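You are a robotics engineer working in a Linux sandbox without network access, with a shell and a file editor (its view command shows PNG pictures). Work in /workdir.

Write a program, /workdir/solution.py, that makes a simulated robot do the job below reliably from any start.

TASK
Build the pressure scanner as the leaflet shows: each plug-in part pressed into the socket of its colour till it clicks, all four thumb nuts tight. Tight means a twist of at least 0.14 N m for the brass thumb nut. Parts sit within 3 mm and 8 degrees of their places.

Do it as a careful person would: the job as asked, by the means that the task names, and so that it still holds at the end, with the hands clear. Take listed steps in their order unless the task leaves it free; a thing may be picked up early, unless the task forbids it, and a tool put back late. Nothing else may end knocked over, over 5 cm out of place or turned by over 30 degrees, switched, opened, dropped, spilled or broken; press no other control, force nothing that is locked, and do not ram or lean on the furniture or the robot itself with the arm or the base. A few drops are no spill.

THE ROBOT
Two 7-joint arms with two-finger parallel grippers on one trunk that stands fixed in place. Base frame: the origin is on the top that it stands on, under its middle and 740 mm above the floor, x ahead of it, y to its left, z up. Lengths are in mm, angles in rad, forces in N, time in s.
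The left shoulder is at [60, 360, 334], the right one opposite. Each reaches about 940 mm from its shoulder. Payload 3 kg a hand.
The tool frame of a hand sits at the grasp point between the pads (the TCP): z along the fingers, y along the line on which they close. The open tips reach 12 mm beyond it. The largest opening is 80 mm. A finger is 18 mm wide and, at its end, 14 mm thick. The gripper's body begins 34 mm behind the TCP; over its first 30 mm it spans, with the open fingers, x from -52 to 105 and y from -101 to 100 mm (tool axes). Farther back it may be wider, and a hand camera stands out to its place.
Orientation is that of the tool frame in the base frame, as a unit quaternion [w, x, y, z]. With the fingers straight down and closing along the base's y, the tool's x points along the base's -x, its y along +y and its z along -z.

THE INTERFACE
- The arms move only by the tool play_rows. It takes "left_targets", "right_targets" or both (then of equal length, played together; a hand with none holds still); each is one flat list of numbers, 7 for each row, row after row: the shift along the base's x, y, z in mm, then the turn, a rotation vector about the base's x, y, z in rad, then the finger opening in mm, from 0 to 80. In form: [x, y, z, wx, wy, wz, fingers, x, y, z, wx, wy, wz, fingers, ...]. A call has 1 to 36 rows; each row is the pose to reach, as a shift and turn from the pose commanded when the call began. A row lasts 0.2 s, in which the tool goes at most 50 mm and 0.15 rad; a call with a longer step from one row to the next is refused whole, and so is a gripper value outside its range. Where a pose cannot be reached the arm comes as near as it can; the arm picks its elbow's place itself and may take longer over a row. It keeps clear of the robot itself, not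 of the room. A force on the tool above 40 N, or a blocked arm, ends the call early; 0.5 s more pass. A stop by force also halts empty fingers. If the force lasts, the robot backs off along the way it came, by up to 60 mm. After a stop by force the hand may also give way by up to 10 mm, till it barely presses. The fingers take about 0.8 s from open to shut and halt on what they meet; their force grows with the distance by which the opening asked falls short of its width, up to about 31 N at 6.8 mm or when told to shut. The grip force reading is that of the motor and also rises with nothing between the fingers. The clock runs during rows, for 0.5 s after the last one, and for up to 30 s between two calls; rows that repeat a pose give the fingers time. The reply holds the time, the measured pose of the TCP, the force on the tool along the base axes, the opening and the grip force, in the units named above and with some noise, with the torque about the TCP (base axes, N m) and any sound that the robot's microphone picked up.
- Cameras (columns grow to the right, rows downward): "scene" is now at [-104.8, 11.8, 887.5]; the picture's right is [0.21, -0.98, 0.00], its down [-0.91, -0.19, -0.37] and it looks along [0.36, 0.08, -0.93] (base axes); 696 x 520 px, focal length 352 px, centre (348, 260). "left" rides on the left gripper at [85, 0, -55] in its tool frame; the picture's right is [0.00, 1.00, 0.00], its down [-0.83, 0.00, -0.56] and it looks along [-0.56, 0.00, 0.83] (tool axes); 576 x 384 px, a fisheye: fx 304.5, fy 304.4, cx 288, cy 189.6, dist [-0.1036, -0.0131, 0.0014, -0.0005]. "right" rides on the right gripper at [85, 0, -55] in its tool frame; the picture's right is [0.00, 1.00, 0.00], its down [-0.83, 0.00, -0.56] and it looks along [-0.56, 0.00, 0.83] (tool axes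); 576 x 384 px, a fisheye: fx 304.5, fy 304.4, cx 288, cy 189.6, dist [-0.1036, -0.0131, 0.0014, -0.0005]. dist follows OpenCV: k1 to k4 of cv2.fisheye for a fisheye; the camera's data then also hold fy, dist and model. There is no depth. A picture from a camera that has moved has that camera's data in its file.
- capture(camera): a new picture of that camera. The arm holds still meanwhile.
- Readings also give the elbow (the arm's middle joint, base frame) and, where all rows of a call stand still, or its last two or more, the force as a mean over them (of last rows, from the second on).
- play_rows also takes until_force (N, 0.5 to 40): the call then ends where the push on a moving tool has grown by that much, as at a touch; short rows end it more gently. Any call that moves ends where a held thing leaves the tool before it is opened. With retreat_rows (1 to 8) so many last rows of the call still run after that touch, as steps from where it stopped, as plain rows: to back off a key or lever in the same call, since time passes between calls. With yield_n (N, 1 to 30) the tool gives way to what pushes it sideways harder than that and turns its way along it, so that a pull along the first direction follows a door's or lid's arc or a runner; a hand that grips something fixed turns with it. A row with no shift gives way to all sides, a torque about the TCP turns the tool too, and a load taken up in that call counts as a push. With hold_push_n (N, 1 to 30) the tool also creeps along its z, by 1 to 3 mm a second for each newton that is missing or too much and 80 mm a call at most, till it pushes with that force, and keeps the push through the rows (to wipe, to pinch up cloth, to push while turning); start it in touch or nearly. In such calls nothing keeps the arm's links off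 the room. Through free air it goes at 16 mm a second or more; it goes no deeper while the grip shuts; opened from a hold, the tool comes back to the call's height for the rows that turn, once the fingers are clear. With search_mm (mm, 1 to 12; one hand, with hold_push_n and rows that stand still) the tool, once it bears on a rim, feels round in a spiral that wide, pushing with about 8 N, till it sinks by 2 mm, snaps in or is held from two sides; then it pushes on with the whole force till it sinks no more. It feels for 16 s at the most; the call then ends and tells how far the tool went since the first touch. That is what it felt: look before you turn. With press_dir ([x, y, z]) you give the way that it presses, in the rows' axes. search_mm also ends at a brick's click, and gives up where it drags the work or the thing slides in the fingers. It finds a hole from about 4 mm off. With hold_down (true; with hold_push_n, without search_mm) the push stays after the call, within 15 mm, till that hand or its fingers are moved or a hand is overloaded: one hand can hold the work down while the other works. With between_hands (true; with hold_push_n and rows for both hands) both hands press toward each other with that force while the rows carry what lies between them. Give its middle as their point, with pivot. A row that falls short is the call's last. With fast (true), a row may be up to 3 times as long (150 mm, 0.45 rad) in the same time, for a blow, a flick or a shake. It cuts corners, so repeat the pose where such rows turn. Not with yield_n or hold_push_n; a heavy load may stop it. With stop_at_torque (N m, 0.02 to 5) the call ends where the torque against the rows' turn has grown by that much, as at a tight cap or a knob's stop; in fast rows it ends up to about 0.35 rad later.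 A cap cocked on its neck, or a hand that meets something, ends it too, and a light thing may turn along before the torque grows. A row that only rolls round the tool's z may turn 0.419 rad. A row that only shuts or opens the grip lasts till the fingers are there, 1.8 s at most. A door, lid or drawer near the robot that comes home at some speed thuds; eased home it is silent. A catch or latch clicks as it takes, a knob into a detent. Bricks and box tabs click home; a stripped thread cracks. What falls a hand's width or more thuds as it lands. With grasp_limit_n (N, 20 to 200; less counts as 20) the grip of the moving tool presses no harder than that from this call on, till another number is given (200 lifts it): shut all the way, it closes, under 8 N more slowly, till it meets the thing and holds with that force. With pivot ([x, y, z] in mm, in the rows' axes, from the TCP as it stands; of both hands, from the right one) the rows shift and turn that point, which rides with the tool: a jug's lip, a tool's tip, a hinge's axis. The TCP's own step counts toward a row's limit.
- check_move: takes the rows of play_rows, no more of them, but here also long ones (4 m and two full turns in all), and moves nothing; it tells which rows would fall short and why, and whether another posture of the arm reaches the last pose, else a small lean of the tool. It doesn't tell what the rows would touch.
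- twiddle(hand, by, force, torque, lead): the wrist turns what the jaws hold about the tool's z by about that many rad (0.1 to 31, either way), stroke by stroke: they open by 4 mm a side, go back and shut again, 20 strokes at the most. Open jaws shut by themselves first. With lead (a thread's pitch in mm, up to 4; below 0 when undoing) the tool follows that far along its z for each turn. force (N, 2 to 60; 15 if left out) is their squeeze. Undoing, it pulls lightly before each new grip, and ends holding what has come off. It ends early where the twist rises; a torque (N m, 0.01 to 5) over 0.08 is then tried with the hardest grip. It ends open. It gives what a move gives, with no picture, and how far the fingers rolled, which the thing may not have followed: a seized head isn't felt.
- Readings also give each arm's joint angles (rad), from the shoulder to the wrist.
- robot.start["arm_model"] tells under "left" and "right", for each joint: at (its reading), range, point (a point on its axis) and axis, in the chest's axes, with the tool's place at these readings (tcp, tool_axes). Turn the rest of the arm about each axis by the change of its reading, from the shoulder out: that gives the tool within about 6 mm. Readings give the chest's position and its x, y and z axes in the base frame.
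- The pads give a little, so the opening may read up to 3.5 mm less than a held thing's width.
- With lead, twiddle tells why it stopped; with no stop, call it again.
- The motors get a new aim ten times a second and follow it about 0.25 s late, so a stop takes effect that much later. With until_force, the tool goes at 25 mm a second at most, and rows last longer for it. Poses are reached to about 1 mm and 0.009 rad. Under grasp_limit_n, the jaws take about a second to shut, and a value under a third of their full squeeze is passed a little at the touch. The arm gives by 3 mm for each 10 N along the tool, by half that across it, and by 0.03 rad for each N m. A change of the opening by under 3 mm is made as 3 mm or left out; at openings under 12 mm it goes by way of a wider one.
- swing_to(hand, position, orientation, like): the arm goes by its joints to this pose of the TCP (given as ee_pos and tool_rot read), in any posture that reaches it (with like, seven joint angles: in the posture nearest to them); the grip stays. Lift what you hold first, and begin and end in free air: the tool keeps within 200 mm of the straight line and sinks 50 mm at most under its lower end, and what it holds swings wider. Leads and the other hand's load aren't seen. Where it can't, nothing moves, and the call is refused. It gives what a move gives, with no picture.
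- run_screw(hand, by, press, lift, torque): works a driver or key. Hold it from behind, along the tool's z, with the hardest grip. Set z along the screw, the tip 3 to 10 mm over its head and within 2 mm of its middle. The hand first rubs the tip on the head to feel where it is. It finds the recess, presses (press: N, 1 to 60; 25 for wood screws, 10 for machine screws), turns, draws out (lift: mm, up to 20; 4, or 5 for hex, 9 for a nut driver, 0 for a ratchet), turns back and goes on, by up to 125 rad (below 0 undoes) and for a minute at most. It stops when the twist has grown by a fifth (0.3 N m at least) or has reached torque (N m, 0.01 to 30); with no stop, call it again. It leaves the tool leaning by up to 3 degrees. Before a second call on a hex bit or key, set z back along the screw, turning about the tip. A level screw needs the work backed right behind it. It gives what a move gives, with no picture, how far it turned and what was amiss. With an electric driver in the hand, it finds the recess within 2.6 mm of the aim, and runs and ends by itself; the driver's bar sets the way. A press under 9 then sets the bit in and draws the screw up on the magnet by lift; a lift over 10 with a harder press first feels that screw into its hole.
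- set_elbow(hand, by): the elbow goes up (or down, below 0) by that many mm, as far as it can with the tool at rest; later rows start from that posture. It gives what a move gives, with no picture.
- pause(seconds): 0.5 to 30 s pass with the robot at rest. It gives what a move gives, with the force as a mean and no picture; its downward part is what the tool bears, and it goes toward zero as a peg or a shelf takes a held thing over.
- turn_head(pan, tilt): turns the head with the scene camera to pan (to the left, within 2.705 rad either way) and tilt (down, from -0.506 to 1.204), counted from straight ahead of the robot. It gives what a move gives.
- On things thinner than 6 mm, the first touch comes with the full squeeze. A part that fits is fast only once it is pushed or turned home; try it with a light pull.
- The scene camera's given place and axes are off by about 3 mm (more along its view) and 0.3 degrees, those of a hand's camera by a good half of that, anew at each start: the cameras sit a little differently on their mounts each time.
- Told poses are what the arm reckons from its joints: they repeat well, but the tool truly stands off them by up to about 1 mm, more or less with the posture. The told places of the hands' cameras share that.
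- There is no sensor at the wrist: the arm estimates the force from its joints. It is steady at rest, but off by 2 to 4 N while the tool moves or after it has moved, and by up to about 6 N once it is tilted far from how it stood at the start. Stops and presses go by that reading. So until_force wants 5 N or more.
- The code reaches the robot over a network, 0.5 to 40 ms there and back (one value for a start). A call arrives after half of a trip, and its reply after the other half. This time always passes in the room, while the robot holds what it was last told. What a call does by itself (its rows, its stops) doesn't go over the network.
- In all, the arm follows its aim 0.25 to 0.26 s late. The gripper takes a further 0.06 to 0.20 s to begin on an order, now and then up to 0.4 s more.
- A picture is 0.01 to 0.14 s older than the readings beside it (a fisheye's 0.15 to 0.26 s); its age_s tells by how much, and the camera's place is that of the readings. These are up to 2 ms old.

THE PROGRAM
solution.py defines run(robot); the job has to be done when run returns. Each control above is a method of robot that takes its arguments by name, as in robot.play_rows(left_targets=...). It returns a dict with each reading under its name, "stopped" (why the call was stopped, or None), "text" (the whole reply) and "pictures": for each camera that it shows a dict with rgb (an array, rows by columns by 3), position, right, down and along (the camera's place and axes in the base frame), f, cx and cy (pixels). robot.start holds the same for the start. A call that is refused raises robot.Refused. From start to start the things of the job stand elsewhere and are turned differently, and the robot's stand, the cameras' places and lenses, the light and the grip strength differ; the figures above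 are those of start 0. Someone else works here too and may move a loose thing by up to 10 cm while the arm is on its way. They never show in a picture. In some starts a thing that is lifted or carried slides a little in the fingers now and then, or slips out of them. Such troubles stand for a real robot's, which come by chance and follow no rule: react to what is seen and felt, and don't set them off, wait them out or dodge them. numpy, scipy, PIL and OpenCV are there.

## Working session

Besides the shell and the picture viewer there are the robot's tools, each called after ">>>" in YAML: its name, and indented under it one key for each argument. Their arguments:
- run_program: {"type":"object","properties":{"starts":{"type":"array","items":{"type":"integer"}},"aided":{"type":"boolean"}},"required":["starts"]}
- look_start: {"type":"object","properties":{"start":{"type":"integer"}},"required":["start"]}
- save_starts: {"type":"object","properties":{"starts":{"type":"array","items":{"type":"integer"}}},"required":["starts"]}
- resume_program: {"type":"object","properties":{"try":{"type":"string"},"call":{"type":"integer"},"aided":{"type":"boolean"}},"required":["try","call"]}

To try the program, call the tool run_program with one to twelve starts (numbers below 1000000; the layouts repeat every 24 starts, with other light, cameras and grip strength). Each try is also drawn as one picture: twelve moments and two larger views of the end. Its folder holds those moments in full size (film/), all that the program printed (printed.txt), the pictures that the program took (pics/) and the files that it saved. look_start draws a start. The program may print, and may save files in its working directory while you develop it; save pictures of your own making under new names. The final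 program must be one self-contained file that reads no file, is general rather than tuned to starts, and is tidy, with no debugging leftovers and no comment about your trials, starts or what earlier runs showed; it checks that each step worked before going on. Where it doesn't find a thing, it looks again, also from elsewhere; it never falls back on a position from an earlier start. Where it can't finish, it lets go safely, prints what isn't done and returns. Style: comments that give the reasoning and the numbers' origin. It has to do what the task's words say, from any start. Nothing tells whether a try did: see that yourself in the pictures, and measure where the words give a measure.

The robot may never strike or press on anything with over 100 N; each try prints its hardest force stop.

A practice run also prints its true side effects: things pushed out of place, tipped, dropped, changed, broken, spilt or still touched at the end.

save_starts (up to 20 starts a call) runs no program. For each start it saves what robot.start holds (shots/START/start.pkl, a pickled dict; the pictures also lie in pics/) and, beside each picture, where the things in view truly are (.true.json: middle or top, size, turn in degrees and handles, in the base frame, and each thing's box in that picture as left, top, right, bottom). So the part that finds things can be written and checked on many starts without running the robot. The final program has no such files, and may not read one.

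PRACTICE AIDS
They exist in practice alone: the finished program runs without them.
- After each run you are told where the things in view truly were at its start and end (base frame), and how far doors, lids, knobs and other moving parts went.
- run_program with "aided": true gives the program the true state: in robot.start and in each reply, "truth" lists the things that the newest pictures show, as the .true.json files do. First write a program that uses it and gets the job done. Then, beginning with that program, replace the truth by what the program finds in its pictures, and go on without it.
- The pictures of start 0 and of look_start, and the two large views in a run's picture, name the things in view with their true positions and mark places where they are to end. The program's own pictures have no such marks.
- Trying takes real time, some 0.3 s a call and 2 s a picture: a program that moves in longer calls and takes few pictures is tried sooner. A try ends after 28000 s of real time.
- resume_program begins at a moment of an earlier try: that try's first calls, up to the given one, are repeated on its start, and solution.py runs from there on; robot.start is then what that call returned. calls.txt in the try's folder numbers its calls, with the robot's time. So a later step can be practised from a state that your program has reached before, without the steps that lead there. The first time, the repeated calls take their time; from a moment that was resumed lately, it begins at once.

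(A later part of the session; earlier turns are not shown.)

```bash
cd /workdir; for d in $(ls -d runs/022*); do echo $d $(date -r $d/survey0.pkl +%T) $(date -r $d/log.txt +%T) $(tail -1 $d/log.txt | cut -c1-30); grep -e SETBACK -e leaflet $d/log.txt; done
```

```text
runs/022_start0 00:59:40 01:01:03 brass7_b 67.8 90.6 right [ 0.2
leaflet [488. -16.   0.] -0.17600000000000002 [0. 0. 0.]
SETBACK steel3 [ 294. -308.   10.] the arm finds no way left [1.182, 0.786, 0.069, 1.547, -0.067, 0.811, 0.884] [1.075, 0.803, 0.159, 1.531, -0.012, 0.841, 0.955]
runs/022_start1 00:59:02 01:00:28 SETBACK red10 [ 56. -72. 12.]
leaflet [ 488. -144.    0.] 0.144 [ 484.97319313 -135.9173101     0.        ]
SETBACK terminal6 [  34. -175.   10.] the arm finds no way left [0.997, 0.443, 0.42, 2.177, 0.614, 0.772, 0.898] [0.981, 0.604, 0.284, 1.888, 0.302, 0.784, 0.822]
SETBACK brass8 [ 178. -223.    6.] there is no free way for the arm left [0.997, 0.765, 0.248, 1.559, 0.268, 1.269, 0.685] [1.218, 0.386, 0.105, 2.29, -0.082, 0.466, 0.211]
SETBACK steel9 [  76. -111.   10.] the arm finds no way left [1.143, 0.495, 0.244, 2.002, 0.229, 1.174, 0.458] [1.148, 0.487, 0.232, 2.026, 0.195, 1.107, 0.433]
SETBACK red10 [ 56. -72.  12.] the arm finds no way left [1.276, 0.448, 0.215, 2.058, 0.091, 1.22, 0.263] [1.152, 0.483, 0.236, 2.032, 0.187, 1.108, 0.422]
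runs/022_start10 00:59:21 01:00:41 brass7_b 65.8 88.7 right [ 0.6
leaflet [ 476. -272.    0.] 0.0 [0. 0. 0.]
SETBACK steel3 [ 439. -266.   10.] the arm was stopped on its way left [1.299, 1.115, -0.168, 0.925, -0.398, 1.385, -1.021] [0.958, 0.813, -0.063, 1.15, -0.188, 1.55, -0.552]
runs/022_start12 00:59:20 01:00:47 brass9_b 78.7 94.0 left [ 1.04
leaflet [480. 188.   0.] -0.08 [0. 0. 0.]
SETBACK logger2 [130. 129.   6.] there is no free way for the arm right [1.095, 0.503, 0.212, 1.866, 0.191, 1.316, 0.424] [0.965, 0.887, 0.281, 1.227, 0.34, 1.309, 1.038]
SETBACK steel3 [ 261. -346.   10.] the arm finds no way left [1.238, 0.863, 0.073, 1.405, -0.072, 0.876, 0.154] [1.101, 0.771, 0.077, 1.461, -0.068, 0.915, 0.117]
SETBACK steel4 [  97. -175.   10.] the arm finds no way left [1.035, 0.57, 0.291, 1.903, 0.35, 1.096, 0.693] [1.093, 0.695, 0.122, 1.58, 0.056, 0.984, 0.265]
SETBACK terminal6 [ 290. -309.   10.] the arm finds no way left [1.18, 0.781, 0.075, 1.556, -0.073, 0.807, 0.498] [1.07, 0.867, 0.176, 1.405, -0.014, 0.97, 0.654]
SETBACK brass7 [116. -58.   6.] there is no free way for the arm left [1.19, 0.446, 0.189, 2.075, 0.038, 1.217, 0.183] [1.07, 0.867, 0.176, 1.405, -0.014, 0.97, 0.654]
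runs/022_start2 00:59:40 01:01:28 SETBACK brass9 [ 153. -265.
leaflet [480. -36.   0.] -0.048 [0. 0. 0.]
SETBACK red3 [ 309. -368.    9.] the arm was stopped on its way left [1.207, 1.002, 0.057, 1.15, -0.057, 0.991, 0.484] [0.639, 0.564, 0.059, 1.456, -0.047, 1.127, 0.246]
SETBACK brass9 [ 153. -265.    6.] the arm finds no way left [1.061, 0.864, 0.255, 1.387, 0.264, 1.317, 0.755] [0.983, 0.822, 0.271, 1.417, 0.237, 1.319, 0.724]
runs/022_start3 00:59:03 01:01:10 brass11_b 117.0 133.6 right [-
leaflet [456. -80.   0.] 0.0 [0. 0. 0.]
SETBACK steel3 [ 106. -165.   10.] the arm finds no way left [1.018, 0.553, 0.287, 1.931, 0.35, 1.094, 0.673] [0.948, 0.541, 0.309, 1.946, 0.291, 1.101, 0.634]
SETBACK yellow6 [ 161. -220.   12.] the arm finds no way left [1.009, 0.73, 0.257, 1.609, 0.281, 1.248, 0.697] [0.941, 0.686, 0.258, 1.635, 0.269, 1.25, 0.66]
SETBACK brass9 [212. 244.   6.] the arm finds no way right [1.241, 0.578, 0.091, 1.943, -0.085, 0.624, 0.994] [1.028, 0.661, 0.222, 1.794, 0.155, 0.862, 0.948]
runs/022_start4 00:59:19 01:00:47 brass9_b 73.1 95.6 right [ 0.8
leaflet [488. -96.   0.] -0.064 [0. 0. 0.]
SETBACK steel4 [  83. -134.   10.] the arm finds no way left [1.147, 0.553, 0.24, 1.903, 0.213, 1.213, 0.472] [1.159, 0.485, 0.22, 2.032, 0.152, 1.054, 0.29]
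SETBACK blue6 [  38. -169.   12.] the arm finds no way left [0.993, 0.427, 0.413, 2.194, 0.622, 0.778, 0.884] [0.962, 0.471, 0.379, 2.119, 0.471, 0.757, 0.867]
runs/022_start5 00:59:03 01:00:32 brass8_b 77.2 95.5 right [ 0.1
leaflet [ 484. -192.    0.] 0.12799999999999997 [0. 0. 0.]
SETBACK steel3 [  37. -111.   10.] the arm finds no way left [1.185, 0.483, 0.27, 2.032, 0.259, 1.139, 0.502] [1.087, 0.473, 0.304, 2.046, 0.204, 1.143, 0.473]
runs/022_start6 00:59:02 00:59:58 steel5_b 44.7 61.6 left [ 1.05
leaflet [492. -60.   0.] 0.144 [0. 0. 0.]
SETBACK steel4 [ 147. -242.   10.] the arm finds no way left [1.044, 0.782, 0.259, 1.526, 0.28, 1.265, 0.733] [1.03, 0.737, 0.202, 1.618, 0.154, 1.068, 0.602]
runs/022_start7 00:59:41 01:00:59 controller7_b 60.5 86.6 right
leaflet [492.  -4.   0.] -0.064 [0. 0. 0.]
runs/022_start8 00:59:40 01:00:44 SETBACK brass10 [ 399. -247.
leaflet [488. -36.   0.] 0.016 [0. 0. 0.]
SETBACK steel4 [ 326. -382.    6.] the arm was stopped on its way left [1.2, 1.103, 0.048, 0.971, -0.049, 1.069, 0.068] [0.274, 0.312, 0.038, 1.536, -0.028, 1.281, -0.124]
SETBACK steel5 [ 352. -246.   16.] the arm was stopped on its way left [0.788, 0.956, 0.239, 1.196, 0.294, 1.373, 0.85] [0.483, 0.588, 0.143, 1.342, 0.079, 1.361, 0.332]
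SETBACK steel6 [ 394. -296.   10.] the arm was stopped on its way left [0.737, 1.024, 0.29, 1.133, 0.356, 1.196, 1.141] [0.522, 0.637, 0.147, 1.272, 0.093, 1.388, 0.447]
SETBACK blue7 [103.   4.  12.] the arm was stopped on its way left [1.053, 0.252, 0.222, 2.381, 0.25, 1.066, 0.315] [0.562, 0.578, 0.178, 1.367, 0.08, 1.382, 0.438]
SETBACK terminal8 [ 380. -187.   10.] the arm was stopped on its way left [0.7, 0.856, 0.226, 1.384, 0.291, 1.323, 0.753] [0.579, 0.62, 0.19, 1.351, 0.108, 1.388, 0.487]
SETBACK brass9 [ 300. -173.    6.] the arm was stopped on its way left [0.852, 0.797, 0.195, 1.478, 0.205, 1.377, 0.54] [0.609, 0.642, 0.201, 1.354, 0.106, 1.396, 0.496]
SETBACK brass10 [ 399. -247.    6.] the arm was stopped on its way left [0.778, 1.128, 0.218, 0.9, 0.267, 1.511, 0.842] [0.614, 0.674, 0.206, 1.312, 0.12, 1.412, 0.517]
runs/022_start9 00:59:19 01:00:59 white9_b 82.0 107.5 right [ 1.
leaflet [480. -88.   0.] 0.12799999999999997 [0. 0. 0.]
SETBACK steel3 [ 139. -224.   10.] the arm finds no way left [1.032, 0.724, 0.267, 1.629, 0.292, 1.222, 0.719] [0.965, 0.693, 0.269, 1.67, 0.253, 1.22, 0.677]
SETBACK brass6 [  96. -200.    6.] the arm finds no way left [0.932, 0.536, 0.385, 2.027, 0.51, 0.861, 0.9] [0.909, 0.543, 0.4, 2.021, 0.466, 0.852, 0.909]
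```

```bash
cd /workdir && ls && wc -l src/*.py dev/* && cat src/00_head.py src/10_geometry.py src/20_shapes.py src/25_parts.py
```

```text
dev
pics
runs
shots
solution.py
src
start0
   11 src/00_head.py
   84 src/10_geometry.py
  131 src/20_shapes.py
   65 src/25_parts.py
  163 src/30_view.py
  147 src/50_arm.py
   99 src/60_motion.py
  118 src/70_space.py
   51 dev/ba.py
   48 dev/collect.py
   21 dev/lib.py
   27 dev/meas.py
   15 dev/mont.py
   47 dev/x_core.py
   42 dev/x_more.py
    1 dev/xl.sh
 1070 total
"""Builds the pressure scanner in the order of its leaflet.

Lengths are in mm, angles in rad, forces in N. A pose is a 4 x 4 matrix in the base frame.
"""
import math
import time

import cv2
import numpy as np
from scipy.spatial.transform import Rotation


# ------------------------------------------------------------------------------------ geometry

X, Y, Z = np.eye(3)


def unit(v):
    return v / (np.linalg.norm(v, axis=-1, keepdims=True) + 1e-12)


def rotation(vector):
    return Rotation.from_rotvec(vector).as_matrix()


def turn_between(a, b):
    """The rotation vector, in the base's axes, that turns pose a to pose b."""
    return Rotation.from_matrix(b[:3, :3] @ a[:3, :3].T).as_rotvec()


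def pose_of(position=(0, 0, 0), axes=np.eye(3)):
    """One pose, or a stack of them where the arguments are stacks."""
    position = np.asarray(position, float)
    pose = np.zeros(np.broadcast_shapes(position.shape[:-1], axes.shape[:-2]) + (4, 4))
    pose[..., :3, :3], pose[..., :3, 3], pose[..., 3, 3] = axes, position, 1
    return pose


def level_pose(position, yaw):
    return pose_of(position, rotation(np.multiply.outer(yaw, Z)))


def yaw_of(pose):
    return math.atan2(pose[1, 0], pose[0, 0])


def shifted(pose, by):
    return pose_of(pose[..., :3, 3] + by, pose[..., :3, :3])


def inverse(pose):
    return np.linalg.inv(pose)


def turned(pose, vectors):
    return vectors @ np.swapaxes(pose[..., :3, :3], -1, -2)


def placed(pose, points):
    return turned(pose, points) + pose[..., None, :3, 3]


def distance(a, b):
    return float(np.linalg.norm(a[:3, 3] - b[:3, 3]))


def grid(*axes):
    """All combinations of the values along the axes, one to a row."""
    return np.stack(np.meshgrid(*axes, indexing="ij"), -1).reshape(-1, len(axes)).astype(float)


def spread(low, high, step):
    """Evenly spaced values from low to high, no more than step apart."""
    return np.linspace(low, high, math.ceil((high - low) / step - 1e-9) + 1)


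def circle(count):
    return np.arange(count) * 2 * math.pi / count


def box_distance(points, low, high):
    """Signed distance of points from a box whose sides lie along the axes."""
    excess = np.maximum(np.asarray(low) - points, points - np.asarray(high))
    return np.linalg.norm(np.maximum(excess, 0), axis=-1) + np.minimum(excess.max(-1), 0)


def behind_boxes(points, eye, boxes):
    """For each point and each (low, high) box: does the box cut the line of sight?"""
    sight = eye - points
    length = np.linalg.norm(sight, axis=1, keepdims=True)
    reach = (boxes[None] - points[:, None, None]) / (sight / length + 1e-12)[:, None, None]
    enter, leave = reach.min(2).max(2), reach.max(2).min(2)
    # A line that merely starts on the box or grazes it passes.
    return np.minimum(leave, length) - np.maximum(enter, 0) > 0.3


# --------------------------------------------------------------------------------------- shapes

class Shape:
    """A rigid thing made of blocks and upright cylinders, sampled for matching with pictures.

    An edge sample holds a point, its tangent, the normals of the two faces that meet there,
    a radius (for the outline of a cylinder, which shifts with the point of view), the index
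    of its solid and a weight. A face sample holds a point, its normal and its solid.
    """

    def __init__(self, step):
        self.step = step
        self.edges = np.zeros((0, 15))
        self.faces = np.zeros((0, 7))
        self.colours = []
        self.solids = np.zeros((0, 2, 3))

    def _add_edge(self, points, tangent, first, second, radius=0, weight=1):
        tail = np.array([radius, len(self.solids) - 1, weight], float)
        rows = np.hstack(np.broadcast_arrays(points, tangent, first, second, tail))
        self.edges = np.vstack([self.edges, rows])

    def _add_face(self, points, normal, colour):
        if colour:
            solid = np.full((len(points), 1), len(self.solids) - 1)
            rows = np.hstack([points, np.broadcast_to(normal, points.shape), solid])
            self.faces = np.vstack([self.faces, rows])
            self.colours += [colour] * len(points)

    def _inner(self, low, high, step):
        count = max(1, round((high - low) / step))
        return low + (np.arange(count) + 0.5) * (high - low) / count

    def block(self, middle, size, bottom, top, colour, weight=1, step=None):
        step = step or self.step
        ends = np.array([[middle[0] - size[0] / 2, middle[1] - size[1] / 2, bottom],
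                         [middle[0] + size[0] / 2, middle[1] + size[1] / 2, top]])
        self.solids = np.concatenate([self.solids, ends[None]])
        thin = top - bottom < 2.5  # its lower edges blur into the upper ones
        axes = np.eye(3)
        for a, b, c in ((0, 1, 2), (1, 0, 2), (2, 0, 1)):
            for i, j in ((0, 0), (0, 1), (1, 0), (1, 1)):
                if not thin or (a != 2 and j == 1):
                    along = self._inner(ends[0, a], ends[1, a], step)
                    points = grid(along, [ends[i, b]], [ends[j, c]]) @ axes[[a, b, c]]
                    self._add_edge(points, axes[a], (2 * i - 1) * axes[b], (2 * j - 1) * axes[c],
                                   weight=weight)
            for i in (0, 1):
                if not thin or a == 2:
                    across = [self._inner(ends[0, k], ends[1, k], 2 * step) for k in (b, c)]
                    points = grid([ends[i, a]], *across) @ axes[[a, b, c]]
                    self._add_face(points, (2 * i - 1) * axes[a], colour)
        return self

    def cylinder(self, middle, radius, bottom, top, colour, ends=None, bore=0, weight=1):
        """ends is the colour of its flat faces, where they are to be matched as well."""
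        x, y = middle
        bounds = [[x - radius, y - radius, bottom], [x + radius, y + radius, top]]
        self.solids = np.concatenate([self.solids, [bounds]])
        for side in (-radius, radius):
            axis = grid([x], [y], self._inner(bottom, top, self.step))
            self._add_edge(axis, Z, Z, -Z, side, weight)
        outward = self._spokes(radius, 2 * self.step)
        for height in self._inner(bottom, top, 2 * self.step):
            self._add_face([x, y, height] + radius * outward, outward, colour)
        if ends:
            for height, normal in ((bottom, -Z), (top, Z)):
                outward = self._spokes(radius, self.step)
                self._add_edge([x, y, height] + radius * outward, np.cross(Z, outward), normal,
                               outward, weight=weight)
                self._add_face([x, y, height] + (radius + bore) / 2 * outward, normal, ends)
                if bore:
                    self.ring(middle, bore, height, normal, weight)
        return self

    def _spokes(self, radius, step):
        angles = circle(max(10, round(2 * math.pi * radius / step)))
        return np.column_stack([np.cos(angles), np.sin(angles), 0 * angles])

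    def ring(self, middle, radius, height, normal=Z, weight=1):
        """A circle drawn on a face of the solid that was added last."""
        outward = self._spokes(radius, self.step)
        self._add_edge([*middle, height] + radius * outward, np.cross(Z, outward), normal, normal,
                       weight=weight)
        return self

    def frame(self, middle, size, height, weight=1):
        """A rectangle drawn on top of the solid that was added last."""
        for a, along, across in ((0, X, Y), (1, Y, X)):
            for side in (-0.5, 0.5):
                run = self._inner(-size[a] / 2, size[a] / 2, self.step)
                points = [*middle, height] + np.outer(run, along) + side * size[1 - a] * across
                self._add_edge(points, along, Z, Z, weight=weight)
        return self

    def add(self, other, pose):
        """Takes in another shape, which is shifted but not turned."""
        edges, faces, shift = other.edges.copy(), other.faces.copy(), pose[:3, 3]
        edges[:, :3] += shift
        faces[:, :3] += shift
        edges[:, 13] += len(self.solids)
        faces[:, 6] += len(self.solids)
        self.edges, self.faces = np.vstack([self.edges, edges]), np.vstack([self.faces, faces])
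        self.colours = self.colours + other.colours
        self.solids = np.concatenate([self.solids, other.solids + shift])
        return self

    def _unhidden(self, points, solid, eye):
        hidden = behind_boxes(points, eye, self.solids)
        hidden[np.arange(len(points)), solid.astype(int)] = False
        return ~hidden.any(1)

    def edges_seen(self, eye):
        """Points, tangents and weights of the edges in sight from eye (in the shape's frame)."""
        points, tangents = self.edges[:, :3], self.edges[:, 3:6]
        points = points + self.edges[:, 12:13] * unit(np.cross(tangents, eye - points))
        sight = unit(eye - points)
        facing = np.maximum((sight * self.edges[:, 6:9]).sum(1), (sight * self.edges[:, 9:12]).sum(1))
        seen = facing > 0.12  # a face seen more nearly edge-on is too narrow to resolve
        seen[seen] = self._unhidden(points[seen], self.edges[seen, 13], eye)
        return points[seen], tangents[seen], self.edges[seen, 14]

    def faces_seen(self, eye):
        """Points, colours and apparent sizes of the face samples in sight from eye."""
        points = self.faces[:, :3]
        facing = (unit(eye - points) * self.faces[:, 3:6]).sum(1)
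        seen = facing > 0.25
        seen[seen] = self._unhidden(points[seen], self.faces[seen, 6], eye)
        return points[seen], np.array(self.colours)[seen], facing[seen]


# ---------------------------------------------------------------------------------------- parts
# All sizes were measured on the kit with the hand cameras. A part's frame has its origin under
# its middle, and its axes run like the base's once the part is in place.

POSTS = [(-62, 40), (62, 40), (62, -8), (-62, -8)]
POST_TOP = 55
SENSOR_SOCKETS = {"white": (48, -32), "blue": (16, -32), "yellow": (-16, -32), "red": (-48, -32)}


def base_shape():
    shape = Shape(2).block((0, 0), (149, 103), 10, 12, "grey", weight=0.5, step=6)
    for foot in POSTS + [(-62, -42), (0, -42), (62, -42)]:
        shape.cylinder(foot, 4.6, 12.4, 20, "yellow", ends="yellow")
    for post in POSTS:
        shape.cylinder(post, 2.45, 21, POST_TOP - 2, "grey")
    return shape


def board_shape(size, colour, holes, sockets):
    shape = Shape(1.5).block((0, 0), size, 0, 2, colour, weight=0.5, step=6)
    for hole in holes:
        shape.ring(hole, 2.8, 2.2).ring(hole, 5.05, 2.2)
    for middle, outside, inside, top, tint in sockets:
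        shape.block(middle, outside, 2, top, tint, step=2.5).frame(middle, inside, top, weight=0.5)
    return shape


def sensor_board_shape():
    sockets = [(middle, (20, 20), (16, 11), 9, tint) for tint, middle in SENSOR_SOCKETS.items()]
    shape = board_shape((143.7, 97.6), "green", POSTS, sockets)
    return shape.block((0, 4), (35.8, 13.8), 2, 14.8, "black", step=2.5)


def logger_board_shape():
    sockets = [((-16, 0), (40, 20.2), (32.4, 12.4), 12, "black"), ((24, 0), (18, 22), (12, 16.2), 12, "orange")]
    return board_shape((143.6, 65.7), "blue", grid([-62, 62], [-24, 24]), sockets)


def sensor_shape(colour):
    shape = Shape(1.5).block((0, 0), (17.8, 17.8), 6, 18, colour).block((0, 0), (13.8, 9), 0, 6, "black")
    for x in (-4.5, 4.5):
        shape.cylinder((x, 0), 1.65, 18, 25, "black", ends="black", weight=0.5)
    return shape


def terminal_shape():
    shape = Shape(1.5).block((0, 0), (9, 13.8), 0, 6, "black").block((0, 0), (15.8, 19.8), 6, 20, "orange")
    for y in (-5, 5):
        shape.cylinder((0, y), 2.2, 20, 20.3, None, ends="grey", weight=0.5)
    return shape


def controller_shape():
    shape = Shape(1.5).block((0, 0), (30, 10), 0, 6, "black").block((0, 0), (39.8, 19.8), 6, 14, "black")
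    return shape.block((0, 0), (18, 14), 14, 16, "grey")


def spacer_shape():
    return Shape(1.5).cylinder((0, 0), 6, 0, 20, "mirror", ends="grey", bore=2.8)


def nut_shape():
    return Shape(1.5).cylinder((0, 0), 8.85, 0, 12, "yellow", ends="yellow", bore=2.55)
```

```bash
cd /workdir && cat src/30_view.py src/50_arm.py
```

```text
# ------------------------------------------------------------------------------------- pictures

# The hand camera in the tool frame (its axes: right, down, along), from the robot's description.
CAMERA = pose_of([85, 0, -55], np.array([[0, -0.8275, -0.5615], [1, 0, 0], [0, -0.5615, 0.8275]]))


def hand_boxes(gap):
    """What of the hand can block its camera's sight: body, finger roots and fingertips."""
    boxes = [[[-21, -104, -100], [21, 104, -33]]]
    for side in (-1, 1):
        for half_width, inner, outer, back, front in ((12, 0, 29, -40, -9), (10, -1.5, 17, -10, 12)):
            low, high = sorted((side * (gap / 2 + inner), side * (gap / 2 + outer)))
            boxes.append([[-half_width, low, back], [half_width, high, front]])
    return np.array(boxes, float)


def sample(image, pixels):
    """Bilinear values of an image at an array of (column, row) places."""
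    flat = pixels.reshape(-1, 2).astype(np.float32)
    padded = np.zeros((-(-(len(flat) + 1) // 1024) * 1024, 2), np.float32)  # remap limits a side
    padded[:len(flat)] = flat
    values = cv2.remap(image, padded.reshape(-1, 1024, 2), None, cv2.INTER_LINEAR,
                       borderMode=cv2.BORDER_REPLICATE)
    return values.reshape(len(padded), -1)[:len(flat)].reshape(pixels.shape[:-1] + image.shape[2:])


class View:
    """A picture with its camera. mount is the camera's true place relative to the told one."""

    def __init__(self, picture, mount=np.eye(4), gap=None):
        axes = np.column_stack([picture["right"], picture["down"], picture["along"]])
        self.told = pose_of(picture["position"], Rotation.from_matrix(axes).as_matrix())
        self.pose = self.told @ mount
        self.focal = np.array([picture["f"], picture.get("fy", picture["f"])])
        self.centre = np.array([picture["cx"], picture["cy"]]) - 0.5
        self.fisheye = picture["dist"] if picture.get("model") == "fisheye" else None
        self.rgb = cv2.GaussianBlur(np.asarray(picture["rgb"], np.float32), (0, 0), 0.6)
        self.screens = []  # (pose, boxes) of whatever stands in the way
        if gap is not None:
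            self.tool = self.told @ inverse(CAMERA)
            self.screens.append((self.tool, hand_boxes(gap)))

    @property
    def eye(self):
        return self.pose[:3, 3]

    def eye_in(self, pose):
        return (self.eye - pose[:3, 3]) @ pose[:3, :3]

    def _radius(self, angle):
        if self.fisheye is None:
            return np.tan(np.minimum(angle, 1.4))
        angle = np.minimum(angle, 1.45)
        return angle * np.polyval([*self.fisheye[::-1], 1], angle * angle)

    def project(self, points):
        local = (points - self.eye) @ self.pose[:3, :3]
        off_axis = np.hypot(local[..., 0], local[..., 1]) + 1e-9
        scale = self._radius(np.arctan2(off_axis, local[..., 2])) / off_axis
        return self.centre + self.focal * local[..., :2] * scale[..., None]

    def rays(self, pixels):
        offset = (np.asarray(pixels, float) - self.centre) / self.focal
        angles = np.linspace(0, 1.39, 400)
        angle = np.interp(np.linalg.norm(offset, axis=-1), self._radius(angles), angles)[..., None]
        return np.concatenate([unit(offset) * np.sin(angle), np.cos(angle)], -1) @ self.pose[:3, :3].T

    def at_height(self, pixels, height):
        rays = self.rays(pixels)
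        return self.eye + rays * ((height - self.eye[2]) / np.minimum(rays[..., 2:], -1e-3))

    def within(self, pixels, margin=3):
        size = np.array(self.rgb.shape[1::-1])
        inside = ((pixels > margin) & (pixels < size - 1 - margin)).all(-1)
        if self.fisheye is not None:  # its image is a circle as wide as the picture
            inside &= np.linalg.norm(pixels - self.centre, axis=-1) < size[0] / 2 - 3 - margin
        return inside

    def sees(self, points):
        seen = self.within(self.project(points))
        for pose, boxes in self.screens:
            seen[seen] = ~behind_boxes(placed(inverse(pose), points[seen]), self.eye_in(pose), boxes).any(1)
        return seen

    def outline(self, shape, pose):
        """The shape's edge points in sight, with their pixels, normals in the picture and weights."""
        points, tangents, weights = shape.edges_seen(self.eye_in(pose))
        seen = self.sees(placed(pose, points))
        points, tangents, weights = points[seen], tangents[seen], weights[seen]
        world = placed(pose, points)
        pixels = self.project(world)
        along = self.project(world + turned(pose, tangents)) - pixels
        # An edge that runs toward the camera covers fewer pixels and counts for less.
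        length = np.linalg.norm(np.cross(turned(pose, tangents), unit(world - self.eye)), axis=1)
        return points, pixels, unit(along)[:, ::-1] * [1, -1], weights * length

    def find_edges(self, pixels, normals, span):
        """How far along each normal (within span pixels) the likeliest edge lies, and how sure."""
        steps = np.arange(-span - 1, span + 1.25, 0.5)
        line = pixels[:, None] + steps[:, None] * normals[:, None]
        aside = normals[:, None, ::-1] * [1, -1]
        profile = sum(sample(self.rgb, line + k * aside) for k in (-1, 0, 1)) / 3
        # Contrast relative to brightness, so that the edges of black parts count too.
        slope = np.linalg.norm(profile[:, 2:] - profile[:, :-2], axis=2)
        slope /= np.sqrt(profile.mean((1, 2)) + 10)[:, None]
        before, here, after = slope[:, :-2], slope[:, 1:-1], slope[:, 2:]
        offset = steps[2:-2] + 0.25 * (before - after) / np.minimum(before - 2 * here + after, -1e-6)
        sure = np.where((here >= before) & (here > after), here ** 2 / (here ** 2 + EDGE_CONTRAST ** 2), 0)
        best = np.argmax(sure * here ** 0.25 * np.exp(-(steps[2:-2] / span) ** 2), axis=1)
        rows = np.arange(len(pixels))
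        return np.clip(offset[rows, best], -span - 1, span + 1), sure[rows, best]


EDGE_CONTRAST = 0.9  # about three times what the cameras' grain gives in find_edges
EDGE_NOISE = 0.7  # pixels; more than the scatter, since neighbouring samples err alike


def settle(shape, views, arrange, spreads, spans):
    """Fits the shape's edges to those in the pictures by robust Gauss-Newton steps.

    arrange(values) gives the shape's pose for each view; the values start at zero and are
    expected to stay within their spreads. Each span is one round of matching, that many pixels
    wide. Returns the values, their covariance and the share of the edges that were found.
    """
    values = np.zeros(len(spreads))
    prior = np.diag(1 / np.square(spreads))
    nudges = np.diag(np.asarray(spreads) * 1e-3)
    normal_matrix, share = prior, 0.0
    for span in spans:
        outlines = [view.outline(shape, pose) for view, pose in zip(views, arrange(values))]
        weights = np.concatenate([outline[3] for outline in outlines])
        if weights.sum() < 8:
            return values, np.linalg.inv(prior), 0.0
        found = [view.find_edges(*outline[1:3], span) for view, outline in zip(views, outlines)]
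        offsets, sure = map(np.concatenate, zip(*found))
        jacobian = np.column_stack([
            np.concatenate([((view.project(placed(pose, points)) - pixels) * normals).sum(1)
                            for view, pose, (points, pixels, normals, _)
                            in zip(views, arrange(values + nudge), outlines)]) / nudge.sum()
            for nudge in nudges])
        step = np.zeros_like(values)
        for _ in range(4):
            trust = weights * sure / (1 + ((offsets - jacobian @ step) / (0.4 * span)) ** 2) ** 2
            weighted = jacobian.T * trust / EDGE_NOISE ** 2
            normal_matrix = weighted @ jacobian + prior
            step = np.linalg.solve(normal_matrix, weighted @ offsets - prior @ values)
        values = values + step
        share = float(np.average(sure * np.exp(-(offsets - jacobian @ step) ** 2), weights=weights))
    arrange(values)
    return values, np.linalg.inv(normal_matrix), share


def nudged(pose, values, axes=np.eye(3)):
    """The pose shifted by values[:3] and turned about its origin by values[3:6], in these axes."""
    return pose_of(pose[:3, 3] + axes @ values[:3], rotation(axes @ values[3:6]) @ pose[:3, :3])


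def refine(shape, pose, views, spreads, spans=(5, 3, 2, 1.5, 1.5)):
    """The pose near the given one that fits the pictures best, and the share of edges found."""
    values, _, share = settle(shape, views, lambda v: [nudged(pose, v)] * len(views), spreads, spans)
    return nudged(pose, values), share


# ----------------------------------------------------------------------------------- kinematics

# Link lengths as they follow from robot.start["arm_model"]: upper arm, offset of the elbow,
# forearm, offset of the wrist, and wrist to TCP.
UPPER_ARM, ELBOW_OFFSET, FOREARM, WRIST_OFFSET, HAND_LENGTH = 316, 82.5, 384, 88, 207
RELAXED = np.array([0, -0.2, 0, 2.2, 0, 1.1, -0.785])  # elbow up, tool down, last joint centred


def bead_row(link, start, end, radius, count):
    return [[link, *point, radius] for point in np.linspace(start, end, count)]


# The arm as balls (link, x, y, z, radius), measured in pictures of it. The links are
# 0 shoulder, 1 upper arm, 2 and 3 the two sides of the elbow, 4 forearm, 5 wrist, 6 hand.
BALLS = np.array(
    bead_row(0, (0, -75, 0), (0, -25, -120), 55, 3)
    + bead_row(1, (0, 75, 0), (0, 0, 150), 55, 4)
    + bead_row(2, (-82, 0, -100), (0, 56, 0), 55, 4)
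    + bead_row(3, (0, -56, 0), (-82, 0, 110), 55, 4)
    + bead_row(4, (0, 0, -235), (0, 20, -195), 55, 2)
    + bead_row(4, (0, 65, -140), (0, 90, -60), 36, 3)
    + bead_row(4, (0, 78, 0), (0, 78, 0), 52, 1)
    + bead_row(5, (0, 0, 0), (-50, 0, 0), 50, 2)
    + bead_row(5, (-88, 0, -40), (-88, 0, 70), 46, 4))


def hand_points(gap):
    """Points all over the hand's surface in the tool frame, closest together on the fingers."""
    body = grid([-19, 0, 19], spread(-101, 101, 12), [-35, -55, -78, -100])
    small_box = grid([-52, -40, -28], [-16, 0, 16], [-44, -62, -79])
    lens = [[x, y, z] for x, z in ((76, -62), (87, -54), (98, -47), (110, -66), (90, -81), (55, -78))
            for y in (-13, 0, 13)]
    handle = grid([-20, 20], [-100, -70, 70, 92], [-125, -145])
    tips = grid(spread(-9, 9, 3), gap / 2 + spread(0, 14, 3.5), [TIP, 4, -2, -8])
    roots = np.vstack([grid([-10, 0, 10], gap / 2 + np.array([out - 10, out]), [z])
                       for out, z in ((19, -15), (24, -22), (26, -30))])
    fingers = np.vstack([tips, roots])
    return np.vstack([fingers, fingers * [1, -1, 1], body, small_box, lens, handle])


TIP = 12  # the fingertips reach this far beyond the TCP


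def body_distance(points):
    """Distance from the parts of the robot that never move: the mast and the arms' feet."""
    radial = np.hypot(points[..., 0], points[..., 1])
    drum = box_distance(np.stack([radial, points[..., 2]], -1), (-50, -50), (50, 80))
    plate = box_distance(points, (-110, -29, 80), (64, 29, 102))
    upright = points + np.multiply.outer(0.13 * np.maximum(points[..., 2] - 100, 0), X)  # it leans back
    nearest = np.minimum(np.minimum(drum, plate), box_distance(upright, (-45, -18, 0), (10, 18, 1000)))
    aside = np.abs(points[..., 1]) - 360
    column = np.stack([np.hypot(points[..., 0] - 60, aside), points[..., 2]], -1)
    foot = np.stack([points[..., 0] - 60, aside, points[..., 2]], -1)
    for part in (box_distance(column, (-58, -50), (58, 260)),
                 box_distance(foot, (-105, -35, -50), (25, 35, 100)) - 40,
                 box_distance(foot, (-125, -62, -50), (42, 62, -12)) - 30):
        nearest = np.minimum(nearest, part)
    return nearest


class Chain:
    """Kinematics of one arm. Joint angles are as the robot reads them."""

    def __init__(self, model, chest):
        self.shoulder = np.add(model["point"][0], chest)
        self.low, self.high = np.array(model["range"]).T
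        sense = np.sign(model["axis"][0][2])  # one arm counts its rolling joints the other way
        self.sense = np.array([sense, 1, sense, 1, sense, 1, sense])

    def links(self, joints):
        """Poses of the seven links, the last being the tool; for one posture or a stack."""
        angles = np.moveaxis(joints * self.sense, -1, 0)
        steps = (self.shoulder, 0 * X, UPPER_ARM * Z, 0 * X, FOREARM * Z - ELBOW_OFFSET * X, 0 * X,
                 HAND_LENGTH * Z - WRIST_OFFSET * X)
        pose, poses = np.eye(4), []
        for index, (step, angle) in enumerate(zip(steps, angles)):
            pose = pose @ pose_of(step, rotation(np.multiply.outer(angle, Y if index % 2 else Z)))
            if index == 2:
                pose = pose @ pose_of(ELBOW_OFFSET * X)
            poses.append(pose)
        return np.stack(poses, -3)

    def postures(self, tools, rolls):
        """Inverse kinematics in closed form, for each tool pose and each angle of the last joint.

        Gives two postures (wrist bent either way) for each angle, NaN where there is none.
        """
        def dot(a, b):
            return (a * b).sum(-1, keepdims=True)

        tool_x, tool_y, tool_z, tcp = (tools[:, None, :3, k] for k in range(4))
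        q7 = np.tile(rolls * self.sense[6], 2)[..., None]
        bend = np.repeat([1, -1], np.shape(rolls)[-1])[:, None]
        x6, y6 = np.sin(q7) * tool_y - np.cos(q7) * tool_x, np.sin(q7) * tool_x + np.cos(q7) * tool_y
        reach = tcp - HAND_LENGTH * tool_z - WRIST_OFFSET * x6 - self.shoulder
        with np.errstate(invalid="ignore"):
            # The distance from shoulder to wrist fixes the elbow's angle.
            a = 2 * (FOREARM * UPPER_ARM - ELBOW_OFFSET ** 2)
            b = 2 * ELBOW_OFFSET * (FOREARM + UPPER_ARM)
            rest = dot(reach, reach) - UPPER_ARM ** 2 - FOREARM ** 2 - 2 * ELBOW_OFFSET ** 2
            q4 = math.atan2(b, a) + np.arccos(rest / math.hypot(a, b))
            # That fixes the forearm's angle to this line, and it is square to joint 6.
            along = UPPER_ARM * np.cos(q4) + ELBOW_OFFSET * np.sin(q4) + FOREARM
            across = ELBOW_OFFSET * (np.cos(q4) - 1) - UPPER_ARM * np.sin(q4)
            u, v = dot(reach, x6), dot(reach, tool_z)
            q6 = np.arctan2(u, v) - bend * np.arccos(along / np.hypot(u, v))
        fore = np.sin(q6) * x6 + np.cos(q6) * tool_z
        x4 = (reach - along * fore) / across
        y4 = np.cross(fore, x4)
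        upper = np.cos(q4) * fore - np.sin(q4) * x4
        # Of the shoulder's two ways to point the upper arm, take the one that twists it less.
        y2 = unit(np.cross(Z, upper))
        y2 = y2 * np.where(dot(y2, y4) < 0, -1, 1)
        q1 = np.arctan2(-y2[..., :1], y2[..., 1:2])
        q2 = np.arctan2(dot(np.cross(Z, upper), y2), upper[..., 2:])
        q3 = np.arctan2(dot(np.cross(y2, y4), upper), dot(y2, y4))
        q5 = np.arctan2(dot(np.cross(y4, y6), fore), dot(y4, y6))
        return np.concatenate(np.broadcast_arrays(q1, q2, q3, q4, q5, q6, q7), -1) * self.sense


    def balls(self, joints):
        """Middles of the arm's BALLS, for one posture or a stack."""
        links = self.links(joints)[..., BALLS[:, 0].astype(int), :, :]
        middles = BALLS[:, None, 1:4] * [1, self.sense[0], 1]  # the arms are mirror images
        return placed(links, middles)[..., 0, :]

    def strain(self, joints):
        """How awkward postures are: infinite near a joint's limit or with the wrist turned over."""
        margin = np.minimum(joints - self.low, self.high - joints)
        strain = np.square(joints - RELAXED) @ [0.1, 0.1, 0.6, 0, 0.5, 0, 0.02]
        # The elbow is all but straight at 0.5 rad, long before its limit.
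        margin[..., 3] = np.minimum(margin[..., 3], joints[..., 3] - 0.55)
        strain = strain + 30 * np.square(np.maximum(0.35 - margin, 0)).sum(-1)
        usable = (margin.min(-1) > 0.1) & (np.abs(joints[..., 4]) < 1.7) & (joints[..., 5] > 0)
        return np.where(usable, strain, np.inf)

    def solve(self, tools, near=None):
        """The best posture for each tool pose, and its strain; with near, close to that posture."""
        rolls = spread(self.low[6], self.high[6], 0.05)
        for _ in range(2):  # twice, as an upright upper arm twists a lot for a little roll
            options = self.postures(tools, rolls)
            strains = self.strain(options)
            ranks = strains + (0 if near is None else 3 * np.square(options - near[..., None, :]).sum(-1))
            best = np.arange(len(tools)), np.where(np.isnan(ranks), np.inf, ranks).argmin(1)
            rolls = options[best][:, 6:] + spread(-0.05, 0.05, 0.002)
        return np.nan_to_num(options[best]), strains[best]
```

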